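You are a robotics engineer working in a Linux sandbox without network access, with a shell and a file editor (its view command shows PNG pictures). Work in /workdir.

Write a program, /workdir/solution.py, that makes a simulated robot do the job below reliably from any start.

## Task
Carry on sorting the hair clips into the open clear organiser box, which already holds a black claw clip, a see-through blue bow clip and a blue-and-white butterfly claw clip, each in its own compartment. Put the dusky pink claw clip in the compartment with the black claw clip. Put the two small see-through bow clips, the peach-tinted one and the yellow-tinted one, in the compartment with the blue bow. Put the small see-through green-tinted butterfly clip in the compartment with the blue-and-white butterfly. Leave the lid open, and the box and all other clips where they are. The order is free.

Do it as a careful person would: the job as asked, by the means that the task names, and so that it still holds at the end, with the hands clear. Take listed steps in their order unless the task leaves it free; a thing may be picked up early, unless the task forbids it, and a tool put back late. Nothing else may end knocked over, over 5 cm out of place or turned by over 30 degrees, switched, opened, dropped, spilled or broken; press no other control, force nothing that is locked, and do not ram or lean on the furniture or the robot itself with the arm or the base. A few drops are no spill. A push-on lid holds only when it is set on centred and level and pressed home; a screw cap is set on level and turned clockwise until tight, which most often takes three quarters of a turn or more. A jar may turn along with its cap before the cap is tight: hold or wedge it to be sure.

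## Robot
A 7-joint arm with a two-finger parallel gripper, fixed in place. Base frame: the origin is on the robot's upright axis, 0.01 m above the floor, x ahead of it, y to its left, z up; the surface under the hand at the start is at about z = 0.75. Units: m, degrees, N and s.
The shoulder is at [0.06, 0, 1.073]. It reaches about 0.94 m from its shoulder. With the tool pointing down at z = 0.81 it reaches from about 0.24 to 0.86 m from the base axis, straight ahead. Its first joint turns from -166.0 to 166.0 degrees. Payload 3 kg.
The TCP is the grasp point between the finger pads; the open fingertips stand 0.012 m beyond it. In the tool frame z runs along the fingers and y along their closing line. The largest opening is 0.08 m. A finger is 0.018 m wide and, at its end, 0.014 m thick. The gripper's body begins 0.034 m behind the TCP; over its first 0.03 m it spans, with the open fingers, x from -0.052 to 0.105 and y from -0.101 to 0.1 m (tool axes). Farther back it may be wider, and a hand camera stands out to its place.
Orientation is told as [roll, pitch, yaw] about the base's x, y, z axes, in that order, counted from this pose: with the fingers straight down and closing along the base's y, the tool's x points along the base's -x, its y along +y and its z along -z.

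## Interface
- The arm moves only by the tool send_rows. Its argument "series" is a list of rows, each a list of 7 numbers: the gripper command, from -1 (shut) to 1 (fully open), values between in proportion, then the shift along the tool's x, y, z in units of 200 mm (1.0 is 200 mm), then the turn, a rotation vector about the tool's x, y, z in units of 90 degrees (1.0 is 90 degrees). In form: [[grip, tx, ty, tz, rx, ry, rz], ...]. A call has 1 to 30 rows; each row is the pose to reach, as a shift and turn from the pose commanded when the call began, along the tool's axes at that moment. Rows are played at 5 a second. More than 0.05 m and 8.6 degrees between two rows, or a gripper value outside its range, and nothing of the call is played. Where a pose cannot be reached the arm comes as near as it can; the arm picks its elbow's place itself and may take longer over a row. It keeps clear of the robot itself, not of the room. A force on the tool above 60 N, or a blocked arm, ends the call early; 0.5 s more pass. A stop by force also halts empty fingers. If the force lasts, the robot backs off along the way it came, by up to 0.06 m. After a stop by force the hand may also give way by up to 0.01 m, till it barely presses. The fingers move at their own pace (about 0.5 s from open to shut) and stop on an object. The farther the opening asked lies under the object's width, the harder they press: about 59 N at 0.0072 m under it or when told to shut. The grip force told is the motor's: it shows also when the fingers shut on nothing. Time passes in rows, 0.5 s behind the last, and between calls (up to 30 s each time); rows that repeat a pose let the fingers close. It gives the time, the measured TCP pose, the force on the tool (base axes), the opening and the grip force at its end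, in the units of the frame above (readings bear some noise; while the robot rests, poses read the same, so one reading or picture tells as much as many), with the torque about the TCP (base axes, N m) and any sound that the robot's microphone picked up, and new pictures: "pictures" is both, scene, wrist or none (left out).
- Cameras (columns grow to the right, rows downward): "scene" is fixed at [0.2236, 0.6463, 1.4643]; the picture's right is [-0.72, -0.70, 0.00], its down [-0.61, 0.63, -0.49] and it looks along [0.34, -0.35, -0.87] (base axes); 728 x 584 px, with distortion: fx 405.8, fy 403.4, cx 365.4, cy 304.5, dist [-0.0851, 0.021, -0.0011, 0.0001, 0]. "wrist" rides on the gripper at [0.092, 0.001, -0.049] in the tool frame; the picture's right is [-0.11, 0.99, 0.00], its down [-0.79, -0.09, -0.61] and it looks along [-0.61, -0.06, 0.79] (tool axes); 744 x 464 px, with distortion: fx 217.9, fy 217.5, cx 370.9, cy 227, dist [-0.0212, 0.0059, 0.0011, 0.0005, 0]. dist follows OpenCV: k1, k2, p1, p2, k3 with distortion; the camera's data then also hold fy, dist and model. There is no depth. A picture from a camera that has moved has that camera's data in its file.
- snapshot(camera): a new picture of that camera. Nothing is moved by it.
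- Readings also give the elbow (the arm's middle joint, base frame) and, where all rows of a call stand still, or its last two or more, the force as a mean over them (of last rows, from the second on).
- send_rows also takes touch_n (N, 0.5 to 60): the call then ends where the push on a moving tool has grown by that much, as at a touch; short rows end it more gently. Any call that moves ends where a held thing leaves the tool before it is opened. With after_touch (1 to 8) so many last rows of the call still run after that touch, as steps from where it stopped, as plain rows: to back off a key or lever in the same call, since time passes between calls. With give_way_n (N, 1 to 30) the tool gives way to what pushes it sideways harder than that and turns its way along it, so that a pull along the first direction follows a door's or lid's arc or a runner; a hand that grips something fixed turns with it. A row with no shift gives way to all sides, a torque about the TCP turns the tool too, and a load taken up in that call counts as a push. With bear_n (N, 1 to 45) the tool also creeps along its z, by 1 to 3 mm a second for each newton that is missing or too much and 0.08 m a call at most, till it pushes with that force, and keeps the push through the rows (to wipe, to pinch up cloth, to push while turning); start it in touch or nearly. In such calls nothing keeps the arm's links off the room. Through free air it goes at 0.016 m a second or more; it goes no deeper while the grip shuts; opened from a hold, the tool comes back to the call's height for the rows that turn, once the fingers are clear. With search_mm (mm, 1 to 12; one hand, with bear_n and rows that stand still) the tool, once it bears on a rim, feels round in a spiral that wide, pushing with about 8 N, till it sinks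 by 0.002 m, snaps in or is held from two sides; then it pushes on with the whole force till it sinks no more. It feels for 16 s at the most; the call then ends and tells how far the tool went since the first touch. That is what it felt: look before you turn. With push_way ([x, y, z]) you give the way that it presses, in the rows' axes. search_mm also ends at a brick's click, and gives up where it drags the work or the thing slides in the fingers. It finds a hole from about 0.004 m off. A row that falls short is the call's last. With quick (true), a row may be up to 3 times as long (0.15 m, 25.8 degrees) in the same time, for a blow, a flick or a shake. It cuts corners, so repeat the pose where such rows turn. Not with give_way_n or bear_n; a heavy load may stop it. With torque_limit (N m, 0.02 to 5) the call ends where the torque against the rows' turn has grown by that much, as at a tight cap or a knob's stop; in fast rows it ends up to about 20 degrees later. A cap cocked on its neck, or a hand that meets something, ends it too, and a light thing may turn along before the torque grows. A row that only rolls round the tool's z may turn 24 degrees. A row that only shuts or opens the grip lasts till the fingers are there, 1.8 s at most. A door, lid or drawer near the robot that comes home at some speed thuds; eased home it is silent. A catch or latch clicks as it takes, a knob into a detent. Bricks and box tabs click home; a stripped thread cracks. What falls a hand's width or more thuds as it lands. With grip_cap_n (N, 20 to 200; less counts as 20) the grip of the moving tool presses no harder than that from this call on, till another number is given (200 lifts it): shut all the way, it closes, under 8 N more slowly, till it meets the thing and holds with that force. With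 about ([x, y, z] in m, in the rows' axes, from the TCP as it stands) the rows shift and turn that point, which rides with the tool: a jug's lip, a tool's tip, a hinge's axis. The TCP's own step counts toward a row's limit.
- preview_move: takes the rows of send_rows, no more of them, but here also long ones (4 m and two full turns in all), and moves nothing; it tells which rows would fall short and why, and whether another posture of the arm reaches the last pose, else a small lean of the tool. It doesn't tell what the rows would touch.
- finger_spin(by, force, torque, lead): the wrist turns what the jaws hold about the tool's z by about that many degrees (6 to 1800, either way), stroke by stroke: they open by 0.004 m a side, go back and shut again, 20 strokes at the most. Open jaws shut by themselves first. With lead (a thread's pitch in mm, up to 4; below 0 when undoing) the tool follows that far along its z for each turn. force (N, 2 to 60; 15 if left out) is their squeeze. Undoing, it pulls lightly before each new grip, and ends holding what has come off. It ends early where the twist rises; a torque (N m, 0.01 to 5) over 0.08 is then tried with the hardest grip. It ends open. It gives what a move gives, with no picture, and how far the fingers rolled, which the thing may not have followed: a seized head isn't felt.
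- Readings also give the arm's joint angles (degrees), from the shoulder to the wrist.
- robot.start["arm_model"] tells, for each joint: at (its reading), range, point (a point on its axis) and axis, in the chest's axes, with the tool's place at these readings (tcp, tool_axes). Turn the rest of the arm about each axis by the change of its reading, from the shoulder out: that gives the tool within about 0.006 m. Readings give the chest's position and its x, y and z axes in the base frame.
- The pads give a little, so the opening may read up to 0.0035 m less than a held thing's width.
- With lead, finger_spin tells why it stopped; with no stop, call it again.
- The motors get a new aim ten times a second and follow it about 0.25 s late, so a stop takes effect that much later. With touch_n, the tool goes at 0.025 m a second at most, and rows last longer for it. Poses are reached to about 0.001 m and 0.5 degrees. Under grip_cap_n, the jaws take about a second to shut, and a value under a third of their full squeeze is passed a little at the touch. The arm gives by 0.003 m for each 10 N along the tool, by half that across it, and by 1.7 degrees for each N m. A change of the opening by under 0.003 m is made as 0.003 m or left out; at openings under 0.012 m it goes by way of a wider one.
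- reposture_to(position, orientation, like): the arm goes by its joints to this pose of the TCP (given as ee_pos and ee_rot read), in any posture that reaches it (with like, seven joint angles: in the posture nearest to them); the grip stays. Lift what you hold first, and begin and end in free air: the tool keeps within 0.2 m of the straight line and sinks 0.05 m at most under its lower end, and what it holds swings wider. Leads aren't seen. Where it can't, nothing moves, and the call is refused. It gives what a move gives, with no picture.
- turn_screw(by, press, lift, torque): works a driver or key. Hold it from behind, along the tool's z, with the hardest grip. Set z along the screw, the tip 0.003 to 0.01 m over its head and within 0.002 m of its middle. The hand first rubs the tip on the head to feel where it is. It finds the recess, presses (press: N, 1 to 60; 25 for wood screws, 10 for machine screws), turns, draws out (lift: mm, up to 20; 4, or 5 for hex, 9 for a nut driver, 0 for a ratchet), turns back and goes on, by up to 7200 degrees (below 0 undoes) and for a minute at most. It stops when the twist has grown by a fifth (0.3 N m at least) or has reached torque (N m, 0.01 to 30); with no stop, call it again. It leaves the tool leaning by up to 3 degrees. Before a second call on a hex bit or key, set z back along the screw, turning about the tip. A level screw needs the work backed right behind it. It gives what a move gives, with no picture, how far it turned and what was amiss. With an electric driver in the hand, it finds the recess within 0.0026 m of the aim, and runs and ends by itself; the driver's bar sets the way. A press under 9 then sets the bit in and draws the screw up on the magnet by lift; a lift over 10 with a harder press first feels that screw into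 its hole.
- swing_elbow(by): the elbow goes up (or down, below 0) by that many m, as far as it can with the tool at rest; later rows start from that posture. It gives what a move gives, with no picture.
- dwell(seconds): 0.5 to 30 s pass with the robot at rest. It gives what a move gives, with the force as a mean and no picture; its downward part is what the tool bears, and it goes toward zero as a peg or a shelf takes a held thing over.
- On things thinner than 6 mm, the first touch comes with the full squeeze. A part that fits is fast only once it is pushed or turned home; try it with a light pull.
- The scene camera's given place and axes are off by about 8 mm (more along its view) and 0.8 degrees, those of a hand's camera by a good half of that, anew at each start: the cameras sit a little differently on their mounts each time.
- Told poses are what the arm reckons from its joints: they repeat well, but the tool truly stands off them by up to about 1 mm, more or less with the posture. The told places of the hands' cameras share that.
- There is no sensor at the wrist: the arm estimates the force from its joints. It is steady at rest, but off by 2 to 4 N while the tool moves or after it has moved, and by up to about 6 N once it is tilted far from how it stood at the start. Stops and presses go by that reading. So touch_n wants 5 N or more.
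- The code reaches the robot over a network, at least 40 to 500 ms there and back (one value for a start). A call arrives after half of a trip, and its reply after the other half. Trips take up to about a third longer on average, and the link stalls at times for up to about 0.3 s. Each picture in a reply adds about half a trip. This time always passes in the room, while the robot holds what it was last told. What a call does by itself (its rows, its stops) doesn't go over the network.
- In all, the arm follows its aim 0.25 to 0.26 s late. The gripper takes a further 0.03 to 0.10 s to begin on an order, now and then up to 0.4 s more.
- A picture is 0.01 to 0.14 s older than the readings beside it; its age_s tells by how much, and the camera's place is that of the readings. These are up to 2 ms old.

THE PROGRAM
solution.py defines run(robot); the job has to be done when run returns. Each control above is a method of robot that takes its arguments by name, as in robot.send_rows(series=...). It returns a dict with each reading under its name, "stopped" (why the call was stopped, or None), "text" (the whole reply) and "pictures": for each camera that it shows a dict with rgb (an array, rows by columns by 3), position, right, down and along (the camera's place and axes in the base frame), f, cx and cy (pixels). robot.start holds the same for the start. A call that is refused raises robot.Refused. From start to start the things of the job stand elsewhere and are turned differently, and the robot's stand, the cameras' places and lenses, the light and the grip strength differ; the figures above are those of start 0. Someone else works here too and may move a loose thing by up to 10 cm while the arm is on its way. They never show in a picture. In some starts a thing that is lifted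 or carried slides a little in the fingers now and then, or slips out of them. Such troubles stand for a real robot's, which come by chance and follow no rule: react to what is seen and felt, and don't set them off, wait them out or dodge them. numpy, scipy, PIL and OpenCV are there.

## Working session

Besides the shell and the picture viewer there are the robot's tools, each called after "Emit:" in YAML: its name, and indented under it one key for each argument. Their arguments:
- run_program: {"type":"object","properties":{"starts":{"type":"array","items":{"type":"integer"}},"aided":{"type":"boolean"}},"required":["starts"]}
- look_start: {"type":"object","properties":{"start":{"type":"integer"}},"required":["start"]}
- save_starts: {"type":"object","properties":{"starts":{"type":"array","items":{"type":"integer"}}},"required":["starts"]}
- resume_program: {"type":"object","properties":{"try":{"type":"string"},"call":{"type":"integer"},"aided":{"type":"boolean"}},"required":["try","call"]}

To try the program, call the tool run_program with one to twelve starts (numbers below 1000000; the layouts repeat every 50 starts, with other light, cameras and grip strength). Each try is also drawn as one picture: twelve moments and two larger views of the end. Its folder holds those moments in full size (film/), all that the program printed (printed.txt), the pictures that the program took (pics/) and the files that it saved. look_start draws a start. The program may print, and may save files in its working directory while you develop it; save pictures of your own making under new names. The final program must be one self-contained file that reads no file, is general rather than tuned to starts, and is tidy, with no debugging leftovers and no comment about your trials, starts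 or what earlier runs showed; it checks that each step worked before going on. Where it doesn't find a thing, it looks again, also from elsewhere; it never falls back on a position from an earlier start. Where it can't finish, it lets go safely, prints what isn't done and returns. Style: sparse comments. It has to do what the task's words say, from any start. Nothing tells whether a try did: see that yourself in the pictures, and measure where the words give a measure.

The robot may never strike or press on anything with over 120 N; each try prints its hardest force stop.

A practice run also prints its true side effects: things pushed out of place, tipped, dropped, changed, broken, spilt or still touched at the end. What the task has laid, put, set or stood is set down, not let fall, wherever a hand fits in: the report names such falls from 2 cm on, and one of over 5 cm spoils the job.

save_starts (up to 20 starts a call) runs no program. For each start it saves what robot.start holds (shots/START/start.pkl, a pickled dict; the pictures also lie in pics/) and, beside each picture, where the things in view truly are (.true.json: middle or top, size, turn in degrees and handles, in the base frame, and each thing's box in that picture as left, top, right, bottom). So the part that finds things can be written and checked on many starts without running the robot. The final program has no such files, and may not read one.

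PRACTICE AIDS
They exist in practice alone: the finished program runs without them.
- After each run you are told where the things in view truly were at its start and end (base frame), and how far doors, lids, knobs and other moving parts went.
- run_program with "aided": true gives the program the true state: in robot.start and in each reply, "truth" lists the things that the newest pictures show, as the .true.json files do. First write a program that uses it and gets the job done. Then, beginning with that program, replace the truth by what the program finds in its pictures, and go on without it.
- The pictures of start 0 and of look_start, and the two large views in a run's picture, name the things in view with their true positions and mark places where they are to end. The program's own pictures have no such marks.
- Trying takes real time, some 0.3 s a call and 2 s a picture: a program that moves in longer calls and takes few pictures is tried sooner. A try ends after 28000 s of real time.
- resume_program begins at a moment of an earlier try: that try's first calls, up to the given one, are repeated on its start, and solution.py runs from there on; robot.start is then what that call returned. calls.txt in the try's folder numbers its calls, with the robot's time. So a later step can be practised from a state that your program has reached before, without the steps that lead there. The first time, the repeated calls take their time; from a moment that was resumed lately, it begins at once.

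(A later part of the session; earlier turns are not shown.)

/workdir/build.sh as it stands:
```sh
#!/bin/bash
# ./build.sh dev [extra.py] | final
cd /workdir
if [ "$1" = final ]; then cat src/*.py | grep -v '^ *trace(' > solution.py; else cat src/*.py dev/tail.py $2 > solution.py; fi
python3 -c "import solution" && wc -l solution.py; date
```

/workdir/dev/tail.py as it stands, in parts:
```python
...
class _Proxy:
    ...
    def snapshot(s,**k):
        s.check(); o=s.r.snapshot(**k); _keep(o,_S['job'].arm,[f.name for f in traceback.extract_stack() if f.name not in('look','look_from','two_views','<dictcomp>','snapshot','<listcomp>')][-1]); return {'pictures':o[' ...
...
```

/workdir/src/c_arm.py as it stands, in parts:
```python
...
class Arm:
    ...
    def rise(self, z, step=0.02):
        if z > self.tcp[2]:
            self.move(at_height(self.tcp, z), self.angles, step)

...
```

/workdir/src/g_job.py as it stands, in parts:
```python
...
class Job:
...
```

```bash
cd /workdir; ls runs 2>/dev/null | tail; ls -d */
```

```text
043_start302
043_start303
043_start304
043_start305
043_start306
043_start307
043_start308
043_start309
043_start310
043_start311
dev/
pics/
runs/
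shots/
src/
start0/
```

```bash
cd /workdir; ls runs/043_start300 | head; cat runs/043_start300/printed.txt | uniq -c; wc -l runs/043_start300/calls.txt; cat src/a_head.py src/c_arm.py src/f_plan.py
```

```text
calls.txt
film.png
printed.txt
solution.py
      1 Trying again: the clip has slipped out
     21 Trying again: the fingers met something on the way down
      1 Trying again: the clip has slipped out
949 runs/043_start300/calls.txt
"""Sort four hair clips into the compartments of the organiser box that hold their like."""
import collections
import contextlib
import functools
import itertools

import cv2
import numpy as np
from scipy import ndimage
from scipy.optimize import least_squares
from scipy.spatial.transform import Rotation

UP = np.array([0.0, 0.0, 1.0])
TOOL_DOWN = np.diag([-1.0, 1.0, -1.0])
SHOULDER = np.array([0.06, 0.0, 1.073])
TIP = 0.012
DESK_HEIGHTS = np.arange(0.742, 0.78, 0.004)
HOVER = 0.085
CARRY = 0.038
CLAW_GRIP, CLAW_WAIST = 0.021, 0.012
FRONT = -0.11
# Where to look for clips from: distance from the shoulder's axis, swing from the box, spin of the hand.
SURVEYS = [[(0.5, -22, 90), (0.52, 3, 90), (0.55, 28, 90), (0.76, 30, 90), (0.76, 12, 90)],
           [(0.78, 18, -90), (0.76, 36, -90), (0.56, 36, -90), (0.58, 16, -90), (0.42, 20, -90), (0.48, -8, -90)],
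           [(0.48, -30, 0), (0.42, 0, 0), (0.44, 30, 0), (0.62, 36, 0), (0.62, 12, 0), (0.78, 14, 0), (0.78, 32, 0)]]


def turn(axis, degrees):
    return Rotation.from_euler(axis, degrees, degrees=True).as_matrix()


def wrap(angle, period=360.0):
    return (angle + period / 2) % period - period / 2


def heading(degrees):
    return np.array([np.cos(np.radians(degrees)), np.sin(np.radians(degrees)), 0.0])


def bearing(p):
    return np.degrees(np.arctan2(p[1] - SHOULDER[1], p[0] - SHOULDER[0]))


def radius(p):
    return np.hypot(p[0] - SHOULDER[0], p[1] - SHOULDER[1])


def polar(r, degrees, z):
    return at_height(SHOULDER + r * heading(degrees), z)


def at_height(p, z):
    return np.array([p[0], p[1], z], float)


def apart(p, q):
    return float(np.hypot(p[0] - q[0], p[1] - q[1]))


def corners(*spans):
    return np.array(list(itertools.product(*spans)), float)


def blur(image, sigma):
    return cv2.GaussianBlur(image, (0, 0), sigma)


def slopes(image):
    down, right = np.gradient(image)
    return right + 1j * down


# ---------------------------------------------------------------- the arm

class Setback(Exception):
    """A step did not work; it may be tried again."""


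class Slip(Setback):
    def __str__(self):
        return "the clip has slipped out"


class DeadEnd(Setback):
    """A step that would fail in the same way again."""


class BoxAmiss(Setback):
    """The box has to be measured again, once the hand is empty."""


class GiveUp(Exception):
    pass


def tool_axes(p, spin, lean=0.0, side=0.0):
    """Spin 0 has the camera on the base's side; a lean points the fingers away from the base."""
    return turn("z", bearing(p)) @ turn("YXZ", (-lean, side, spin)) @ TOOL_DOWN


def tool_angles(p, axes):
    pitch, side, spin = Rotation.from_matrix(turn("z", -bearing(p)) @ axes @ TOOL_DOWN).as_euler("YXZ", degrees=True)
    return np.array([45 + wrap(spin - 45), -pitch, side])


def headroom(angles):
    """How much lower the open fingers may hang when the hand leans like this."""
    return 0.07 * np.sin(np.radians(np.hypot(angles[1], angles[2])))


def stretch(p, lean, side=0.0):
    """Distance from the shoulder to the wrist."""
    out, up, lean = radius(p), p[2] - SHOULDER[2], np.radians(lean)
    along = (out * np.sin(lean) - up * np.cos(lean)) * np.cos(np.radians(side))
    return np.hypot(along - 0.207, np.sqrt(out ** 2 + up ** 2 - along ** 2) - 0.088)


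def least_lean(p):
    leans = np.arange(0.0, 46.0)
    return leans[np.maximum(stretch(p, leans), 0.714).argmin()]


def upright(p, spin):
    return np.array([spin, least_lean(p), 0.0])


def within_reach(p, lean, limit=0.714):
    places = [polar(r, bearing(p), p[2]) for r in np.arange(radius(p), 0.0, -0.001)]
    return next((place for place in places if stretch(place, lean) <= limit), places[-1])


class Arm:
    def __init__(self, robot):
        self.robot = robot
        self.calls_left, self.bumps_left = 900, 4
        self.opening = 0.08
        self.mount = np.zeros(6)
        self.read(robot.start)
        place, axes = camera_pose(robot.start["pictures"]["wrist"])
        self.camera_place, self.camera_axes = (place - self.tcp) @ self.axes, self.axes.T @ axes

    def read(self, reply):
        self.width = reply["width"]
        self.stopped = reply.get("stopped")
        self.set_pose(np.array(reply["ee_pos"], float), turn("xyz", reply["ee_rot"]) @ TOOL_DOWN)

    def set_pose(self, tcp, axes):
        self.tcp, self.axes, self.angles = tcp, axes, tool_angles(tcp, axes)

    def holding(self):
        return self.opening == 0 and self.width > 0.004

    def send(self, poses, **options):
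        self.calls_left -= 1
        if self.calls_left == 0:
            raise GiveUp("too many tries")
        rows = [np.r_[self.opening / 0.04 - 1, (p - self.tcp) @ self.axes / 0.2,
                      Rotation.from_matrix(self.axes.T @ axes).as_rotvec(degrees=True) / 90].tolist()
                for p, axes in poses]
        width = self.width
        self.read(self.robot.send_rows(series=rows, **options))
        if self.stopped and self.opening == 0 and abs(self.width - width) > 0.0005:
            self.width = self.robot.dwell(seconds=1.0)["width"]

    def path(self, goal, angles, step):
        """Poses on a line, or on an arc where the line passes close to the base. Long rolls come first."""
        ends = np.array([(radius(p), bearing(p), p[2]) for p in (self.tcp, goal)])
        out, swing, up = np.ptp(ends, axis=0)
        spin, lean, side = angles - self.angles
        length, tilt = np.linalg.norm([out, ends[:, 0].max() * np.radians(swing), up]), np.hypot(lean, side)
        count = int(max(length / step, (swing + tilt) / 3.0)) + 1
        rolls = int(max(0.0, abs(spin) + swing + tilt - 7.2 * count) / 22)
        roll = 22 * np.sign(spin)
        poses = [(self.tcp, self.axes @ turn("z", -roll * (k + 1))) for k in range(rolls)]
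        count = max(count, int((abs(spin - roll * rolls) + swing + tilt) / 7.2) + 1)
        line, arc = np.linspace(self.tcp, goal, count + 1), [polar(*state) for state in np.linspace(*ends, count + 1)]
        turns = np.linspace(self.angles + [roll * rolls, 0, 0], angles, count + 1)
        axes = [tool_axes(p, *turned) for p, turned in zip(arc, turns)]
        return poses + list(zip(line if min(map(radius, line)) > 0.33 else arc, axes))[1:]

    def move(self, goal, angles, step=0.04, **options):
        for _ in range(5):
            poses = self.path(goal, angles, step)
            self.send(poses[:30], **options)
            if self.stopped or len(poses) <= 30:
                break
        if self.stopped and not options:
            if "held thing" in self.stopped:
                raise Slip
            self.bumps_left -= 1
            raise (DeadEnd if self.bumps_left > 0 else GiveUp)("the hand met something")

    def feel(self, goal, angles):
        """Goes slowly toward the goal, as far as the first touch. An early one may be noise, so it is checked."""
        self.move(goal, angles, step=0.002, touch_n=5.5)
        if np.linalg.norm(goal - self.tcp) > 0.01:
            self.move(goal, angles, step=0.002, touch_n=5.5)

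    def rise(self, z, step=0.02):
        if z > self.tcp[2]:
            self.move(at_height(self.tcp, z), self.angles, step)

    def jaws(self, opening):
        self.opening = float(np.clip(opening, 0.0, 0.08))
        self.send([(self.tcp, self.axes)] * (3 if opening else 6), grip_cap_n=20)

    def look(self):
        picture = self.robot.snapshot(camera="wrist")["pictures"]["wrist"]
        place, axes = camera_pose(picture)
        axes = axes @ self.camera_axes.T
        self.set_pose(place - axes @ self.camera_place, axes)
        return View(picture, self.tcp, self.axes, self.width, self.mount)

    def look_from(self, place, spin):
        place = within_reach(place, 25)
        place = place + UP * headroom(upright(place, spin))
        self.move(place, upright(place, spin))
        return self.look()


# ---------------------------------------------------------------- room for the hand

Grasp = collections.namedtuple("Grasp", "tcp angles opening width square")


def clutter(views, sheet, desk):
    """For each cell: 0 on bare desk, else how bad a touch is. Flat clips look dark or faint, and don't tip."""
    patches = [Patch(view, sheet) for view in views]
    faint = [p.busy > max(0.016, 3 * np.median(p.busy[p.seen])) for p in patches]
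    dark = [p.light < -0.5 for p in patches]
    bold = [((np.hypot(p.red, 0.7 * p.blue) > 0.06) & (p.light > -0.7)) | (p.light > 0.18) for p in patches]
    return np.max([weight * (carve(views, sheet, [mask | ~p.seen for mask, p in zip(masks, patches)],
                                   desk + np.arange(0.003, 0.016, 0.003)) > 0)
                   for weight, masks in ((0.12, faint), (0.3, dark), (1.0, bold))], axis=0).astype(np.float32)


def hand_is_clear(tcp, axes, box):
    """Whether the low parts of the hand, other than the fingertips, keep off the desk, the box and the wall."""
    shanks = corners((-0.011, 0.011), np.linspace(-0.05, 0.05, 5), [-0.021])
    body = corners((-0.025, 0.025), np.linspace(-0.102, 0.102, 21), [-0.034])
    camera = corners(np.linspace(0.03, 0.115, 9), (-0.024, 0.024), [-0.034])
    tips = tcp + corners((-0.009, 0.009), (-0.036, 0.036), [TIP]) @ axes.T
    hand = tcp + np.vstack([shanks, body, camera]) @ axes.T
    heights = box.local(hand)[:, 2]
    low = np.vstack([hand[heights < RIM + 0.002], tips])
    return heights.min() > 0.018 and box.gap(low).min() > 0.001 and box.wall_gap(hand).min() > 0


def hand_pose(aim, yaw, box):
    """The most upright pose with that closing direction for which there is reach and room, or None."""
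    lean = least_lean(aim)
    aim = within_reach(aim, lean, 0.7195)
    longest = max(stretch(aim, lean - 1), 0.715)
    lowest, highest = [-110, -22, -28], [200, max(lean + 4, np.interp(radius(aim), (0.5, 0.6), (22, 37))), 28]
    for nod in sorted(range(-45, 46, 3), key=abs):
        axes = turn("ZY", (yaw, nod)) @ TOOL_DOWN
        angles = tool_angles(aim, axes)
        tcp = aim - UP * ((corners((-0.009, 0.009), [0], [TIP]) @ axes[2]).min() + TIP)
        reached = (lowest < angles).all() and (angles < highest).all() and stretch(aim, *angles[1:]) <= longest
        if reached and hand_is_clear(tcp, axes, box):
            return tcp, angles
    return None


def hand_poses(clip, box):
    """A pose for each closing direction. The claw can be held high by its flat ends, else only at its waist."""
    aim = box.kept_off(clip.middle, 0.016)
    for yaw in [bearing(clip.middle) + 180, *(box.yaw + np.arange(0, 360, 90)), *(clip.yaw + np.arange(0, 360, 10))]:
        askew = abs(wrap(yaw - clip.yaw, 180))
        height = 0.0 if clip.name != CLAW else CLAW_GRIP if askew > 89 else CLAW_WAIST
        pose = hand_pose(at_height(aim, box.centre[2] + TIP + height), yaw, box)
        if pose:
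            yield askew, yaw, *pose


def grasp_options(clip, box):
    """Ways to take the clip, each with a price and the cells its fingers sweep. Only square ones fit the box."""
    for askew, yaw, tcp, angles in hand_poses(clip, box):
        level, axes, tilt = turn("z", yaw), tool_axes(tcp, *angles), np.hypot(*angles[1:])
        x, y, _ = ((clip.outline - tcp) @ level).T
        for offset in (0.0,) if least_lean(tcp) else (0.0, 0.003, -0.003, 0.006, -0.006):
            between = y[np.abs(x - offset - np.clip(x.mean(), -0.01, 0.01)) < 0.011]
            if len(between) < len(y) / 6 or not hand_is_clear(tcp + offset * level[:, 0], axes, box):
                continue
            width = np.ptp(between) + 0.0005
            price = 0 if askew > 89 else 35 if askew < 1 and clip.flat else 60
            square = price < 60 and tilt < 13 and offset == 0
            price += tilt + 8000 * abs(offset) + 50 * (not square)
            place = tcp + level @ [offset, (between.min() + between.max()) / 2, 0]
            for room, more in ((0.014, 0), (0.007, 20), (0.004, 50)):
                sweep = np.outer([-1, 1], np.linspace(width / 2, (width + room) / 2 + 0.015, 12)).ravel()
                swept = place + corners(np.linspace(-0.009, 0.009, 10), sweep, [0]) @ level.T
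                yield price + more, Grasp(place, angles, width + room, width, square), swept


def choose_grasp(clip, box, views, failed):
    """The best grasp, and how close its fingers come to other things."""
    sheet = Sheet(at_height(clip.middle, box.centre[2] + WING_HEIGHT), 0.09, 0.001)
    others = np.ones((sheet.size,) * 2, np.uint8)
    cv2.fillConvexPoly(others, cv2.convexHull(np.int32(np.round(sheet.cell(clip.outline)))), 0)
    away = ndimage.distance_transform_edt(others) - (5 if clip.name == CLAW else 0)
    harm = clutter(views, sheet, box.centre[2])
    harm = blur(harm * (away > np.where(harm > 0.2, 2, 7)), 1.5)
    choices = []
    for price, grasp, swept in grasp_options(clip, box):
        touched = ndimage.map_coordinates(harm, sheet.cell(swept).T[::-1], order=1)
        price += 400 * touched.max() + 300 * touched.mean() + abs(grasp.angles[0] - 60) / 100
        price += 60 * sum(apart(grasp.tcp, old.tcp) < 0.008 and abs(wrap(grasp.angles[0] - old.angles[0], 180)) < 12
                          for old in failed)
        choices.append((price, grasp, touched.max()))
    if not choices:
        raise DeadEnd("no room for the hand at the " + clip.name)
    trace("grasp", [(round(p), np.round(g.angles).tolist(), g.opening, g.square, t) for p, g, t in sorted(choices, key=lambda c: c[0])[:1]])
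    return min(choices, key=lambda choice: choice[0])[1:]


def open_place(near, box, views):
    """A place on bare desk close by, where the upright hand has room all round."""
    sheet = Sheet(at_height(near, box.centre[2] + WING_HEIGHT), 0.25, 0.002)
    points = sheet.points()
    taken = ndimage.binary_opening(clutter(views, sheet, box.centre[2]) > 0, border_value=1)
    room = ndimage.distance_transform_edt(np.pad(~taken, 1))[1:-1, 1:-1] * sheet.step
    radii = np.linalg.norm((points - SHOULDER)[..., :2], axis=-1)
    lacks = (10 * np.maximum(0.05 - room, 0) + 3 * np.maximum(0.125 - box.gap(points), 0)
             + 10 * np.maximum(np.abs(radii - 0.61) - 0.165, 0))
    cost = lacks + np.linalg.norm(points - near, axis=-1) + (room < 0.03)
    return points.reshape(-1, 3)[cost.argmin()]


def release_offset(width, height, lean):
    """How far toward an end of its compartment the fingers may stand with their tips at that height."""
    depth = RIM - height
    finger = np.interp(depth, (0.018, 0.033), (0.015, 0.0264))
    return 0.044 - (width + 0.003) / 2 - finger - np.sin(np.radians(lean)) * max(depth - TIP, 0)
```

View /workdir/runs/043_start300/film.png

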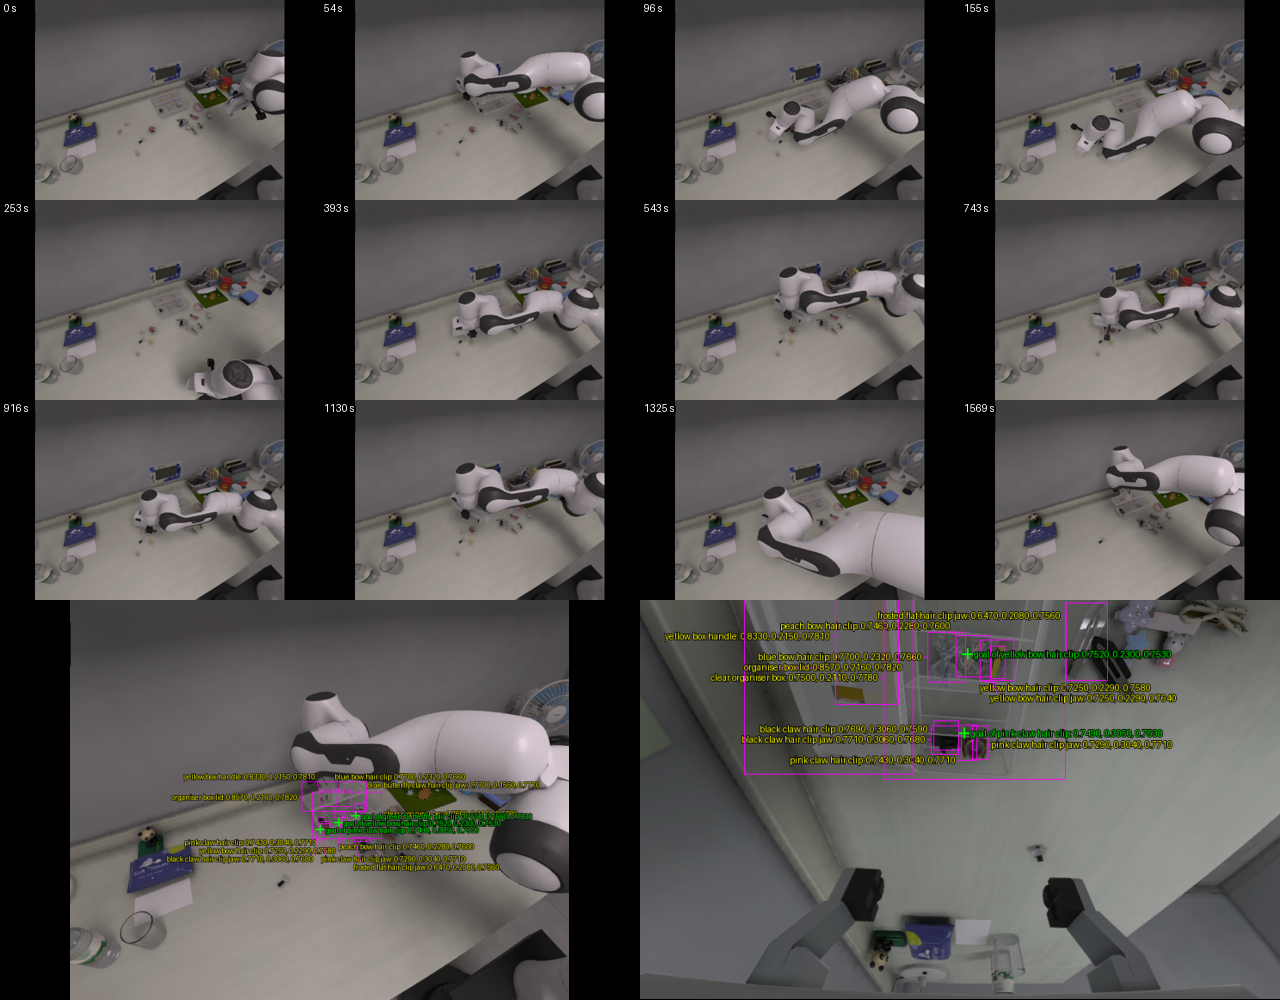

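```bash
cd /workdir; head -3 runs/043_start300/calls.txt | cut -c1-250; grep -n -i 'touch' runs/043_start300/calls.txt | cut -c1-220 | head -70
```

```text
1 2.1 s send_rows
2 2.3 s snapshot
3 7.5 s send_rows
```

```bash
cd /workdir; awk '{printf "%s:%s%s ", $1, int($2), substr($4,2,1)}' runs/043_start300/calls.txt | cut -c1-3800; echo; cat dev/ex15.py; cat dev/tail.py
```

```text
1:2e 2:2n 3:7e 4:7n 5:10e 6:10n 7:12e 8:12n 9:14e 10:15n 11:23e 12:26e 13:26n 14:28e 15:29n 16:31e 17:31n 18:33e 19:35e 20:35n 21:38e 22:38n 23:42e 24:43n 25:45e 26:46n 27:48e 28:48n 29:51e 30:51n 31:53e 32:53n 33:56e 34:56n 35:59e 36:60n 37:66e 38:66n 39:69e 40:70n 41:75e 42:75n 43:78e 44:79n 45:83e 46:85e 47:89e 48:92e 49:93e 50:95e 51:99e 52:100e 53:102e 54:105e 55:106e 56:110e 57:110n 58:113e 59:113n 60:118e 61:118n 62:121e 63:122n 64:125e 65:125n 66:128e 67:128n 68:133e 69:134n 70:137e 71:137n 72:140e 73:142e 74:146e 75:149e 76:150e 77:152e 78:154w 79:156e 80:160e 81:160n 82:163e 83:163n 84:168e 85:168n 86:171e 87:171n 88:177e 89:177n 90:180e 91:181n 92:185e 93:185n 94:189e 95:189n 96:192e 97:192n 98:196e 99:196n 100:200e 101:201n 102:204e 103:204n 104:209e 105:209n 106:212e 107:212n 108:217e 109:217n 110:220e 111:221n 112:224e 113:225e 114:229e 115:232e 116:234e 117:237e 118:241e 119:243e 120:244e 121:247e 122:248e 123:252e 124:253n 125:256e 126:256n 127:260e 128:260n 129:264e 130:264n 131:266e 132:266n 133:269e 134:270n 135:274e 136:274n 137:277e 138:277n 139:279e 140:279n 141:282e 142:283n 143:287e 144:287n 145:291e 146:291n 147:295e 148:296n 149:298e 150:298n 151:299e 152:300n 153:302e 154:302n 155:306e 156:307n 157:309e 158:309n 159:313e 160:314e 161:316e 162:318e 163:319e 164:321e 165:324e 166:326e 167:327e 168:329e 169:330e 170:331n 171:333e 172:333n 173:337e 174:338e 175:339e 176:341e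 177:342e 178:343e 179:345e 180:346e 181:347e 182:348e 183:350e 184:351e 185:352e 186:353e 187:354n 188:356e 189:357n 190:361e 191:362n 192:365e 193:365n 194:369e 195:369n 196:372e 197:372n 198:375e 199:375n 200:378e 201:379n 202:384e 203:384n 204:386e 205:387n 206:392e 207:393e 208:395e 209:396e 210:398e 211:400e 212:401e 213:402e 214:403e 215:405e 216:405n 217:407e 218:408n 219:413e 220:414e 221:415e 222:416e 223:418e 224:419e 225:420e 226:422e 227:423e 228:425e 229:426e 230:427e 231:428e 232:429e 233:430n 234:432e 235:433n 236:436e 237:437n 238:439e 239:439n 240:441e 241:442e 242:443e 243:445e 244:447e 245:448e 246:450e 247:451e 248:452e 249:454e 250:454n 251:457e 252:457n 253:462e 254:462n 255:465e 256:466n 257:469e 258:469n 259:473e 260:473n 261:474e 262:474n 263:477e 264:477n 265:480e 266:480n 267:483e 268:483n 269:486e 270:487e 271:489e 272:490e 273:492e 274:493e 275:495e 276:497e 277:499e 278:500e 279:501e 280:502e 281:503n 282:505e 283:505n 284:509e 285:509n 286:511e 287:511n 288:513e 289:514e 290:515e 291:516e 292:518e 293:519e 294:520e 295:521e 296:523e 297:524e 298:525e 299:527e 300:528e 301:529e 302:529n 303:532e 304:532n 305:535e 306:536n 307:539e 308:540n 309:542e 310:543n 311:545e 312:545n 313:547e 314:547n 315:549e 316:549n 317:553e 318:553n 319:555e 320:555n 321:557e 322:558e 323:560e 324:561e 325:563e 326:564e 327:566e 328:567e 329:569e 330:570e 331:572e 332:573e 333:574e 334:575n 335:577e 336:577n 337:580e 338:580n 339:583e 340:583n 341:586e 342:586n 343:588e 344:589n 345:592e 346:592n 347:594e 348:595n 349:599e 350:599n 351:602e 352:602n 353:605e 354:606n 355:609e 356:610n 357:612e 358:612n 359:615e 360:616n 361:617e 362:617n 363:619e 364:620n 365:623e 366:623n 367:626e 368:626n 369:628e 370:629e 371:631e 372:632e 373:634e 374:636e 375:637e 376:639e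 377:640e 378:642e 379:644e 380:645e 381:646e 382:647e 383:648n 384:650e 385:650n 386:654e 387:654n 388:656e 389:656n 390:658e 391:659e 392:660e 393:661e 394:663e 395:664e 396:665e 397:666e 398:667e 399:668e 400:670e 401:671e 402:672e 403:673e 404:674n 405:676e 406:677n 407:681e 408:681n 409:685e 410:685n 411:688e 412:688n 413:691e 414:691n 415:692e 416:693n 417:695e 418:695n 419:700e 420:700n 421:703e 422:703n 423:704e 424:705n 425:707e 426:708n 427:709e 428:710e 429:712e 430:713e 431:715e 432:716e 433:718e 434:719e 435:721e 436:722e 437:724e 438:725e 439:726e 440:726n 441


_i2=Job.__init__
def _i3(s,r): _i2(s,r); s.left=[BOWS[1]]; s.box_untouched=False
Job.__init__=_i3
_fb=Job.find_box
def _fb2(s):
    s.arm.opening=.08; s.arm.rise(1.0); _fb(s)
Job.find_box=_fb2
_ai=Arm.__init__
def _ai2(s,robot):
    if 'wrist' not in robot.start.get('pictures',{}):
        robot.start=dict(robot.start); robot.start['pictures']=robot.r.snapshot(camera='wrist')['pictures']
    _ai(s,robot)
Arm.__init__=_ai2

import pickle, time, traceback
_S={}
def _fmt(x):
    if isinstance(x,np.ndarray): return '['+' '.join('%.4f'%v for v in x.ravel())+']'
    if isinstance(x,(float,np.floating)): return '%.4g'%x
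    if isinstance(x,(list,tuple)): return '('+' '.join(map(_fmt,x))+')'
    return str(x)[:90]
def trace(*a,peek=None):
    job=_S.get('job'); s='%4.0f p%d '%(_S.get('clock',0),len(_S['log']))+' '.join(map(_fmt,a))
    if peek and _S['aided']:
        o=_S['robot'].snapshot(camera='wrist'); _keep(o,job.arm,'peek '+a[0]); T={t['name']:t for t in o['truth']}; b=job.box
        t=T.get(peek+' hair clip')
        if t and a[0]!='placed': s+=' | inhand %s y%.0f t%d'%(np.round((t['centre']-job.arm.tcp)@job.arm.axes*1e3),wrap(t['yaw']-bearing(job.arm.tcp)-job.arm.angles[0],90),t['tilt'])
        if a[0] in('placed','lowered'):
            for n in ['clear organiser box','blue bow',peek]:
                t=T.get(n+' hair clip',T.get(n))
                if t: s+=' | %s %.0f %.0f %.0f y%.0f t%d'%(n[:5],*b.local(t['centre'])*1e3,wrap(t['yaw']-b.yaw),t['tilt'])
    print(s,file=open('state.txt','a'))
def _keep(o,arm,tag):
    pic=dict(o['pictures']['wrist']); place,axes=camera_pose(pic); axes=axes@arm.camera_axes.T
    pic.update(tag=tag,truth=o.get('truth'),p=place-axes@arm.camera_place,R=axes,cam='wrist',w=arm.width); _S['log'].append(pic)
class _Proxy:
    def __init__(s,r): s.r=r; s.start=r.start; s.Refused=r.Refused; s.end=time.time()+2400
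    def check(s):
        if time.time()>s.end: raise RuntimeError('time budget')
    def snapshot(s,**k):
        s.check(); o=s.r.snapshot(**k); _keep(o,_S['job'].arm,[f.name for f in traceback.extract_stack() if f.name not in('look','look_from','two_views','<dictcomp>','snapshot','<listcomp>')][-1]); return {'pictures':o['pictures']}
    def dwell(s,**k): return s.r.dwell(**k)
    def send_rows(s,**k):
        s.check(); o=s.r.send_rows(**k); _S['clock']=o['clock']
        print('%.1f'%o['clock'],len(k['series']),o['ee_pos'],o['width'],o['wrist_force'],o['joint angles'],o['stopped'],o.get('sound'),file=open('moves.txt','a'))
        return o
_run=run; _init=Job.__init__
def _i(s,r): _init(s,r); _S['job']=s
Job.__init__=_i
def run(robot):
    _S.update(log=[],robot=robot,aided='truth' in robot.start)
    try: _run(_Proxy(robot))
    except Exception: print('CRASH',''.join(traceback.format_exc().splitlines(True)[-7:]))
    finally:
        j=_S['job']; pickle.dump(_S['log'],open('log.pkl','wb')); pickle.dump((j.arm.mount,j.box and j.box.centre,j.box and j.box.yaw),open('cal.pkl','wb'))
```

```bash
cd /workdir; cat > dev/ex18.py <<'EOF'


_i2=Job.__init__
def _i3(s,r): _i2(s,r); s.box_untouched=False; s.arm.calls_left=170
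Job.__init__=_i3
_fb=Job.find_box
def _fb2(s):
    s.arm.opening=.08; s.arm.rise(1.0); _fb(s)
Job.find_box=_fb2
_ai=Arm.__init__
def _ai2(s,robot):
    if 'wrist' not in robot.start.get('pictures',{}):
        robot.start=dict(robot.start); robot.start['pictures']=robot.r.snapshot(camera='wrist')['pictures']
    _ai(s,robot)
Arm.__init__=_ai2
EOF
./build.sh dev dev/ex18.py; awk 'NR>=440 && NR<=720{printf "%s", substr($4,2,1)} NR>=440 && NR<=720 && NR%40==0{printf " %d(%ds)\n", NR, $2}' runs/043_start300/calls.txt
```

```text
1342 solution.py
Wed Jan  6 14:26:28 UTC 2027
n 440(726s)
eneneneneneneneneneneneneneneneeeeeeeeee 480(792s)
eeeeneneneneeeeeeeeeeeeeenenenenenenenen 520(847s)
eneneneneeeeeeeeeeeeeeneneneneneneeeeeee 560(909s)
eeeeeeeneneneneneneneneneneneneeeeeeeeee 600(969s)
eeeeneneneneeeeeeeeeeeeeenenenenenenenen 640(1029s)
eneneneneneneeeeeeeeeeeeeenenenenenenene 680(1093s)
neneneeeeeeeeeneneneneeeeeeeeeeeeenenene 720(1164s)
```

Emit:
resume_program:
  try: "043_start300"
  call: 302
  aided: true

```text
start 300: the program ran to its end; ended at 877 s after 234 calls; force stops 0; side effects: none; picture: runs/044_start300/film.png
truly, at the start (base frame, m): pink claw hair clip middle [0.647, 0.412, 0.756], turned -25.0 degrees; organiser box first compartment top [0.749, 0.305, 0.753], turned -88.0 degrees; peach bow hair clip middle [0.755, 0.561, 0.757], turned -102.0 degrees; organiser box third compartment top [0.752, 0.23, 0.753], turned -88.0 degrees; green butterfly hair clip middle [0.531, 0.542, 0.757], turned -171.0 degrees; organiser box fifth compartment top [0.755, 0.155, 0.753], turned -88.0 degrees; yellow bow hair clip middle [0.715, 0.615, 0.757], turned 143.0 degrees; silver bow hair clip middle [0.554, 0.109, 0.757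], turned 0.0 degrees; white plush rabbit middle [0.594, 0.004, 0.767]; cream spotted bow hair clip middle [0.541, 0.165, 0.759], turned 1.0 degrees; pink bear hair clip middle [0.567, 0.197, 0.758], turned -88.0 degrees; long pale pink hair clip middle [0.587, 0.178, 0.756], turned 2.0 degrees; pink flat hair clip middle [0.624, 0.11, 0.757], turned -151.0 degrees; pink flat hair clip jaw middle [0.63, 0.114, 0.762], turned to -0.0 degrees (shut 0.0, open 26.0); blue flat hair clip middle [0.629, 0.1, 0.751], turned -128.0 degrees; blue flat hair clip jaw middle [0.634, 0.106, 0.756], turned to -0.0 degrees (shut 0.0, open 26.0)
truly, at the end (base frame, m): pink claw hair clip middle [0.647, 0.412, 0.756], turned -25.0 degrees; organiser box first compartment top [0.749, 0.305, 0.753], turned -88.0 degrees; peach bow hair clip middle [0.658, 0.477, 0.756], turned -109.0 degrees; green butterfly hair clip middle [0.531, 0.542, 0.757], turned -171.0 degrees; yellow bow hair clip middle [0.574, 0.451, 0.755], turned 7.0 degrees; yellow bow hair clip jaw middle [0.574, 0.45, 0.761], turned to -0.0 degrees (shut 0.0, open 24.0); clear shell hair clip middle [0.601, 0.497, 0.757], turned -66.0 degrees; pink claw hair clip jaw middle [0.647, 0.415, 0.77], turned to -0.0 degrees (shut 0.0, open 52.0); pink bear hair clip middle [0.567, 0.197, 0.758], turned -88.0 degrees; black claw hair clip jaw middle [0.771, 0.306, 0.768], turned to -0.0 degrees (shut 0.0, open 52.0); black claw hair clip middle [0.769, 0.306, 0.759], turned -91.0 degrees; long pale pink hair clip middle [0.587, 0.178, 0.756], turned 2.0 degrees; cream spotted bow hair clip middle [0.541, 0.165, 0.759], turned 1.0 degrees; clear organiser box middle [0.749, 0.211, 0.778], turned -88.0 degrees; silver bow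 hair clip middle [0.554, 0.109, 0.757], turned 0.0 degrees; pink flat hair clip middle [0.624, 0.11, 0.757], turned -151.0 degrees
truly, parts that move: pink flat hair clip jaw turns from 0 (shut) to 26 (open) degrees: -0 at the start, -0 to -0 on the way, -0 at the end; blue flat hair clip jaw turns from 0 (shut) to 26 (open) degrees: -0 at the start, -0 to -0 on the way, -0 at the end; black flat hair clip jaw turns from 0 (shut) to 26 (open) degrees: -0 at the start, -0 to -0 on the way, -0 at the end; frosted flat hair clip jaw turns from 0 (shut) to 26 (open) degrees: -0 at the start, -0 to -0 on the way, -0 at the end; blue butterfly claw hair clip jaw turns from 0 (shut) to 52 (open) degrees: -0 at the start, -0 to -0 on the way, -0 at the end; yellow box handle turns from 0 (shut) to 90 (open) degrees: 0.3 at the start, 0.3 to 0.3 on the way, 0.3 at the end; organiser box lid turns from 0 (shut) to 194 (open) degrees: 194 at the start, 194 to 194 on the way, 194 at the end; black claw hair clip jaw turns from 0 (shut) to 52 (open) degrees: -0 at the start, -0 to -0 on the way, -0 at the end
Trying again: the fingers met something on the way down
Trying again: the fingers met something on the way down
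Trying again: the fingers met something on the way down
Trying again: the fingers met something on the way down
Trying again: the fingers met something on the way down
Trying again: the fingers met something on the way down
Trying again: the fingers met something on the way down
Trying again: the fingers met something on the way down
Stopping: too many tries
Not done: the peach bow clip was not seen to end in its compartment.
Not done: the yellow bow clip was not seen to end in its compartment.
Not done: the green butterfly clip was not seen to end in its compartment.
Not done: the pink claw clip was not seen to end in its compartment.
```

```bash
cd /workdir; cut -c1-170 runs/044_start300/state.txt | grep -v ' lead ' | head -50; grep -n -i 'touch\|push' runs/044_start300/moves.txt | cut -c1-260 | head -12
```

```text
 535 p1 sweep 15 [0.7550 0.2108 0.7482] -87.78 0.7188
 547 p5 homes pink claw [0.6580 0.0030 0.1150 0.0320 0.0930 0.0140] 21
 547 p5 homes green butterfly [0.0020 0.0000 0.0110 0.0000 0.3010 0.0010] 13.5
 547 p5 homes peach bow [0.0060 0.0010 0.0650 0.0000 0.0110 0.0030] 19.5
 547 p5 box [0.7523 0.2126 0.7505] -88.22 0.7311 [0.0013 -0.0011 -0.0031 -0.0026 -0.0010 0.0037]
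 547 p5 wall -2
 559 p6 refit [-0.0000 -0.0009 -0.0002] 0.1019 0.8824
 561 p7 refit [0.0000 0.0008 -0.0003] -0.1754 0.85
 563 p8 refit [0.0013 0.0015 0.0019] -0.8703 0.6316
 589 p17 match [0.5353 0.5346 0.7585] ((0.3222 gre up) (0.2887 gre ti) (0.2544 gre fl))
 600 p21 match [0.5730 0.4519 0.7585] ((0.4041 yel ti) (0.4 yel fl) (0.3257 yel up))
 600 p21 grasp ((155 (-22 -0 0) 0.03801 False 0.1008))
 607 p23 grasp ((153 (-22 -0 0) 0.03801 False 0.09813))
 632 p25 down yellow bow [0.0227 -0.0318 0.0683]
 632 p25 SETBACK the fingers met something on the way down [-0.2166 -0.1530 0.0803]
 636 p27 match [0.6599 0.4731 0.7585] ((0.502 pea ti) (0.4632 pea up) (0.4261 pea fl))
 636 p27 grasp ((7 (123 -0 0) 0.0419 True 0.01562))
 655 p27 down peach bow [-0.0468 -0.0560 0.0522]
 655 p27 SETBACK the fingers met something on the way down [-0.2130 -0.1368 0.0642]
 660 p29 match [0.6098 0.4210 0.8384] ((0.3156 pea ti) (0.3144 yel ti) (0.2908 yel fl))
 669 p31 new things [0.3993 0.2609 0.2540]
 679 p35 match [0.5745 0.4512 0.7585] ((0.4283 yel fl) (0.4121 yel ti) (0.3065 yel up))
 679 p35 grasp ((92 (45 -0 0) 0.0449 True 0.2213))
 686 p37 grasp ((71 (45 -0 0) 0.0449 True 0.1701))
 705 p37 down yellow bow [0.0209 -0.0313 0.0454]
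 705 p37 SETBACK the fingers met something on the way down [-0.2168 -0.1532 0.0574]
 710 p39 match [0.6617 0.4732 0.7585] ((0.4914 pea ti) (0.4579 pea up) (0.4164 pea fl))
 710 p39 grasp ((95 (123 -0 0) 0.0419 True 0.08206))
 717 p41 grasp ((81 (123 -0 0) 0.0419 True 0.04869))
 732 p41 down peach bow [-0.0465 -0.0567 0.0550]
 732 p41 SETBACK the fingers met something on the way down [-0.2123 -0.1360 0.0670]
 738 p43 match [0.6104 0.4205 0.8375] ((0.3329 pea ti) (0.325 yel ti) (0.2916 yel fl))
 747 p45 new things [0.2566]
 757 p49 match [0.5744 0.4521 0.7585] ((0.4239 yel fl) (0.407 yel ti) (0.3006 yel up))
 757 p49 grasp ((162 (75 -0 0) 0.04481 False 0.12))
 764 p51 grasp ((161 (75 -0 0) 0.04481 False 0.12))
 790 p53 down yellow bow [0.0204 -0.0310 0.0649]
 790 p53 SETBACK the fingers met something on the way down [-0.2176 -0.1540 0.0769]
 794 p55 match [0.6627 0.4726 0.7585] ((0.4612 pea ti) (0.4497 pea fl) (0.4476 pea up))
 800 p57 match [0.5397 0.5386 0.7585] ((0.3936 gre up) (0.3387 gre ti) (0.2877 gre fl))
 800 p57 grasp ((83 (140 -0 0) 0.03407 True 0.1093))
 807 p59 grasp ((81 (140 -0 0) 0.03407 True 0.1044))
 824 p59 down green butterfly [0.0472 -0.1076 0.0558]
 824 p59 SETBACK the fingers met something on the way down [-0.2279 -0.1662 0.0678]
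 830 p61 match [0.5372 0.5392 0.7585] ((0.3959 gre up) (0.3457 gre ti) (0.2607 gre fl))
 830 p61 grasp ((3 (53 -0 0) 0.0439 True 0.007904))
 850 p61 down green butterfly [0.0300 -0.0951 0.0545]
 850 p61 SETBACK the fingers met something on the way down [-0.2407 -0.1844 0.0665]
 855 p63 match [0.5369 0.5391 0.7585] ((0.4832 gre up) (0.3579 gre ti) (0.263 gre fl))
 855 p63 grasp ((65 (53 -0 0) 0.0439 True 0.01147))
```

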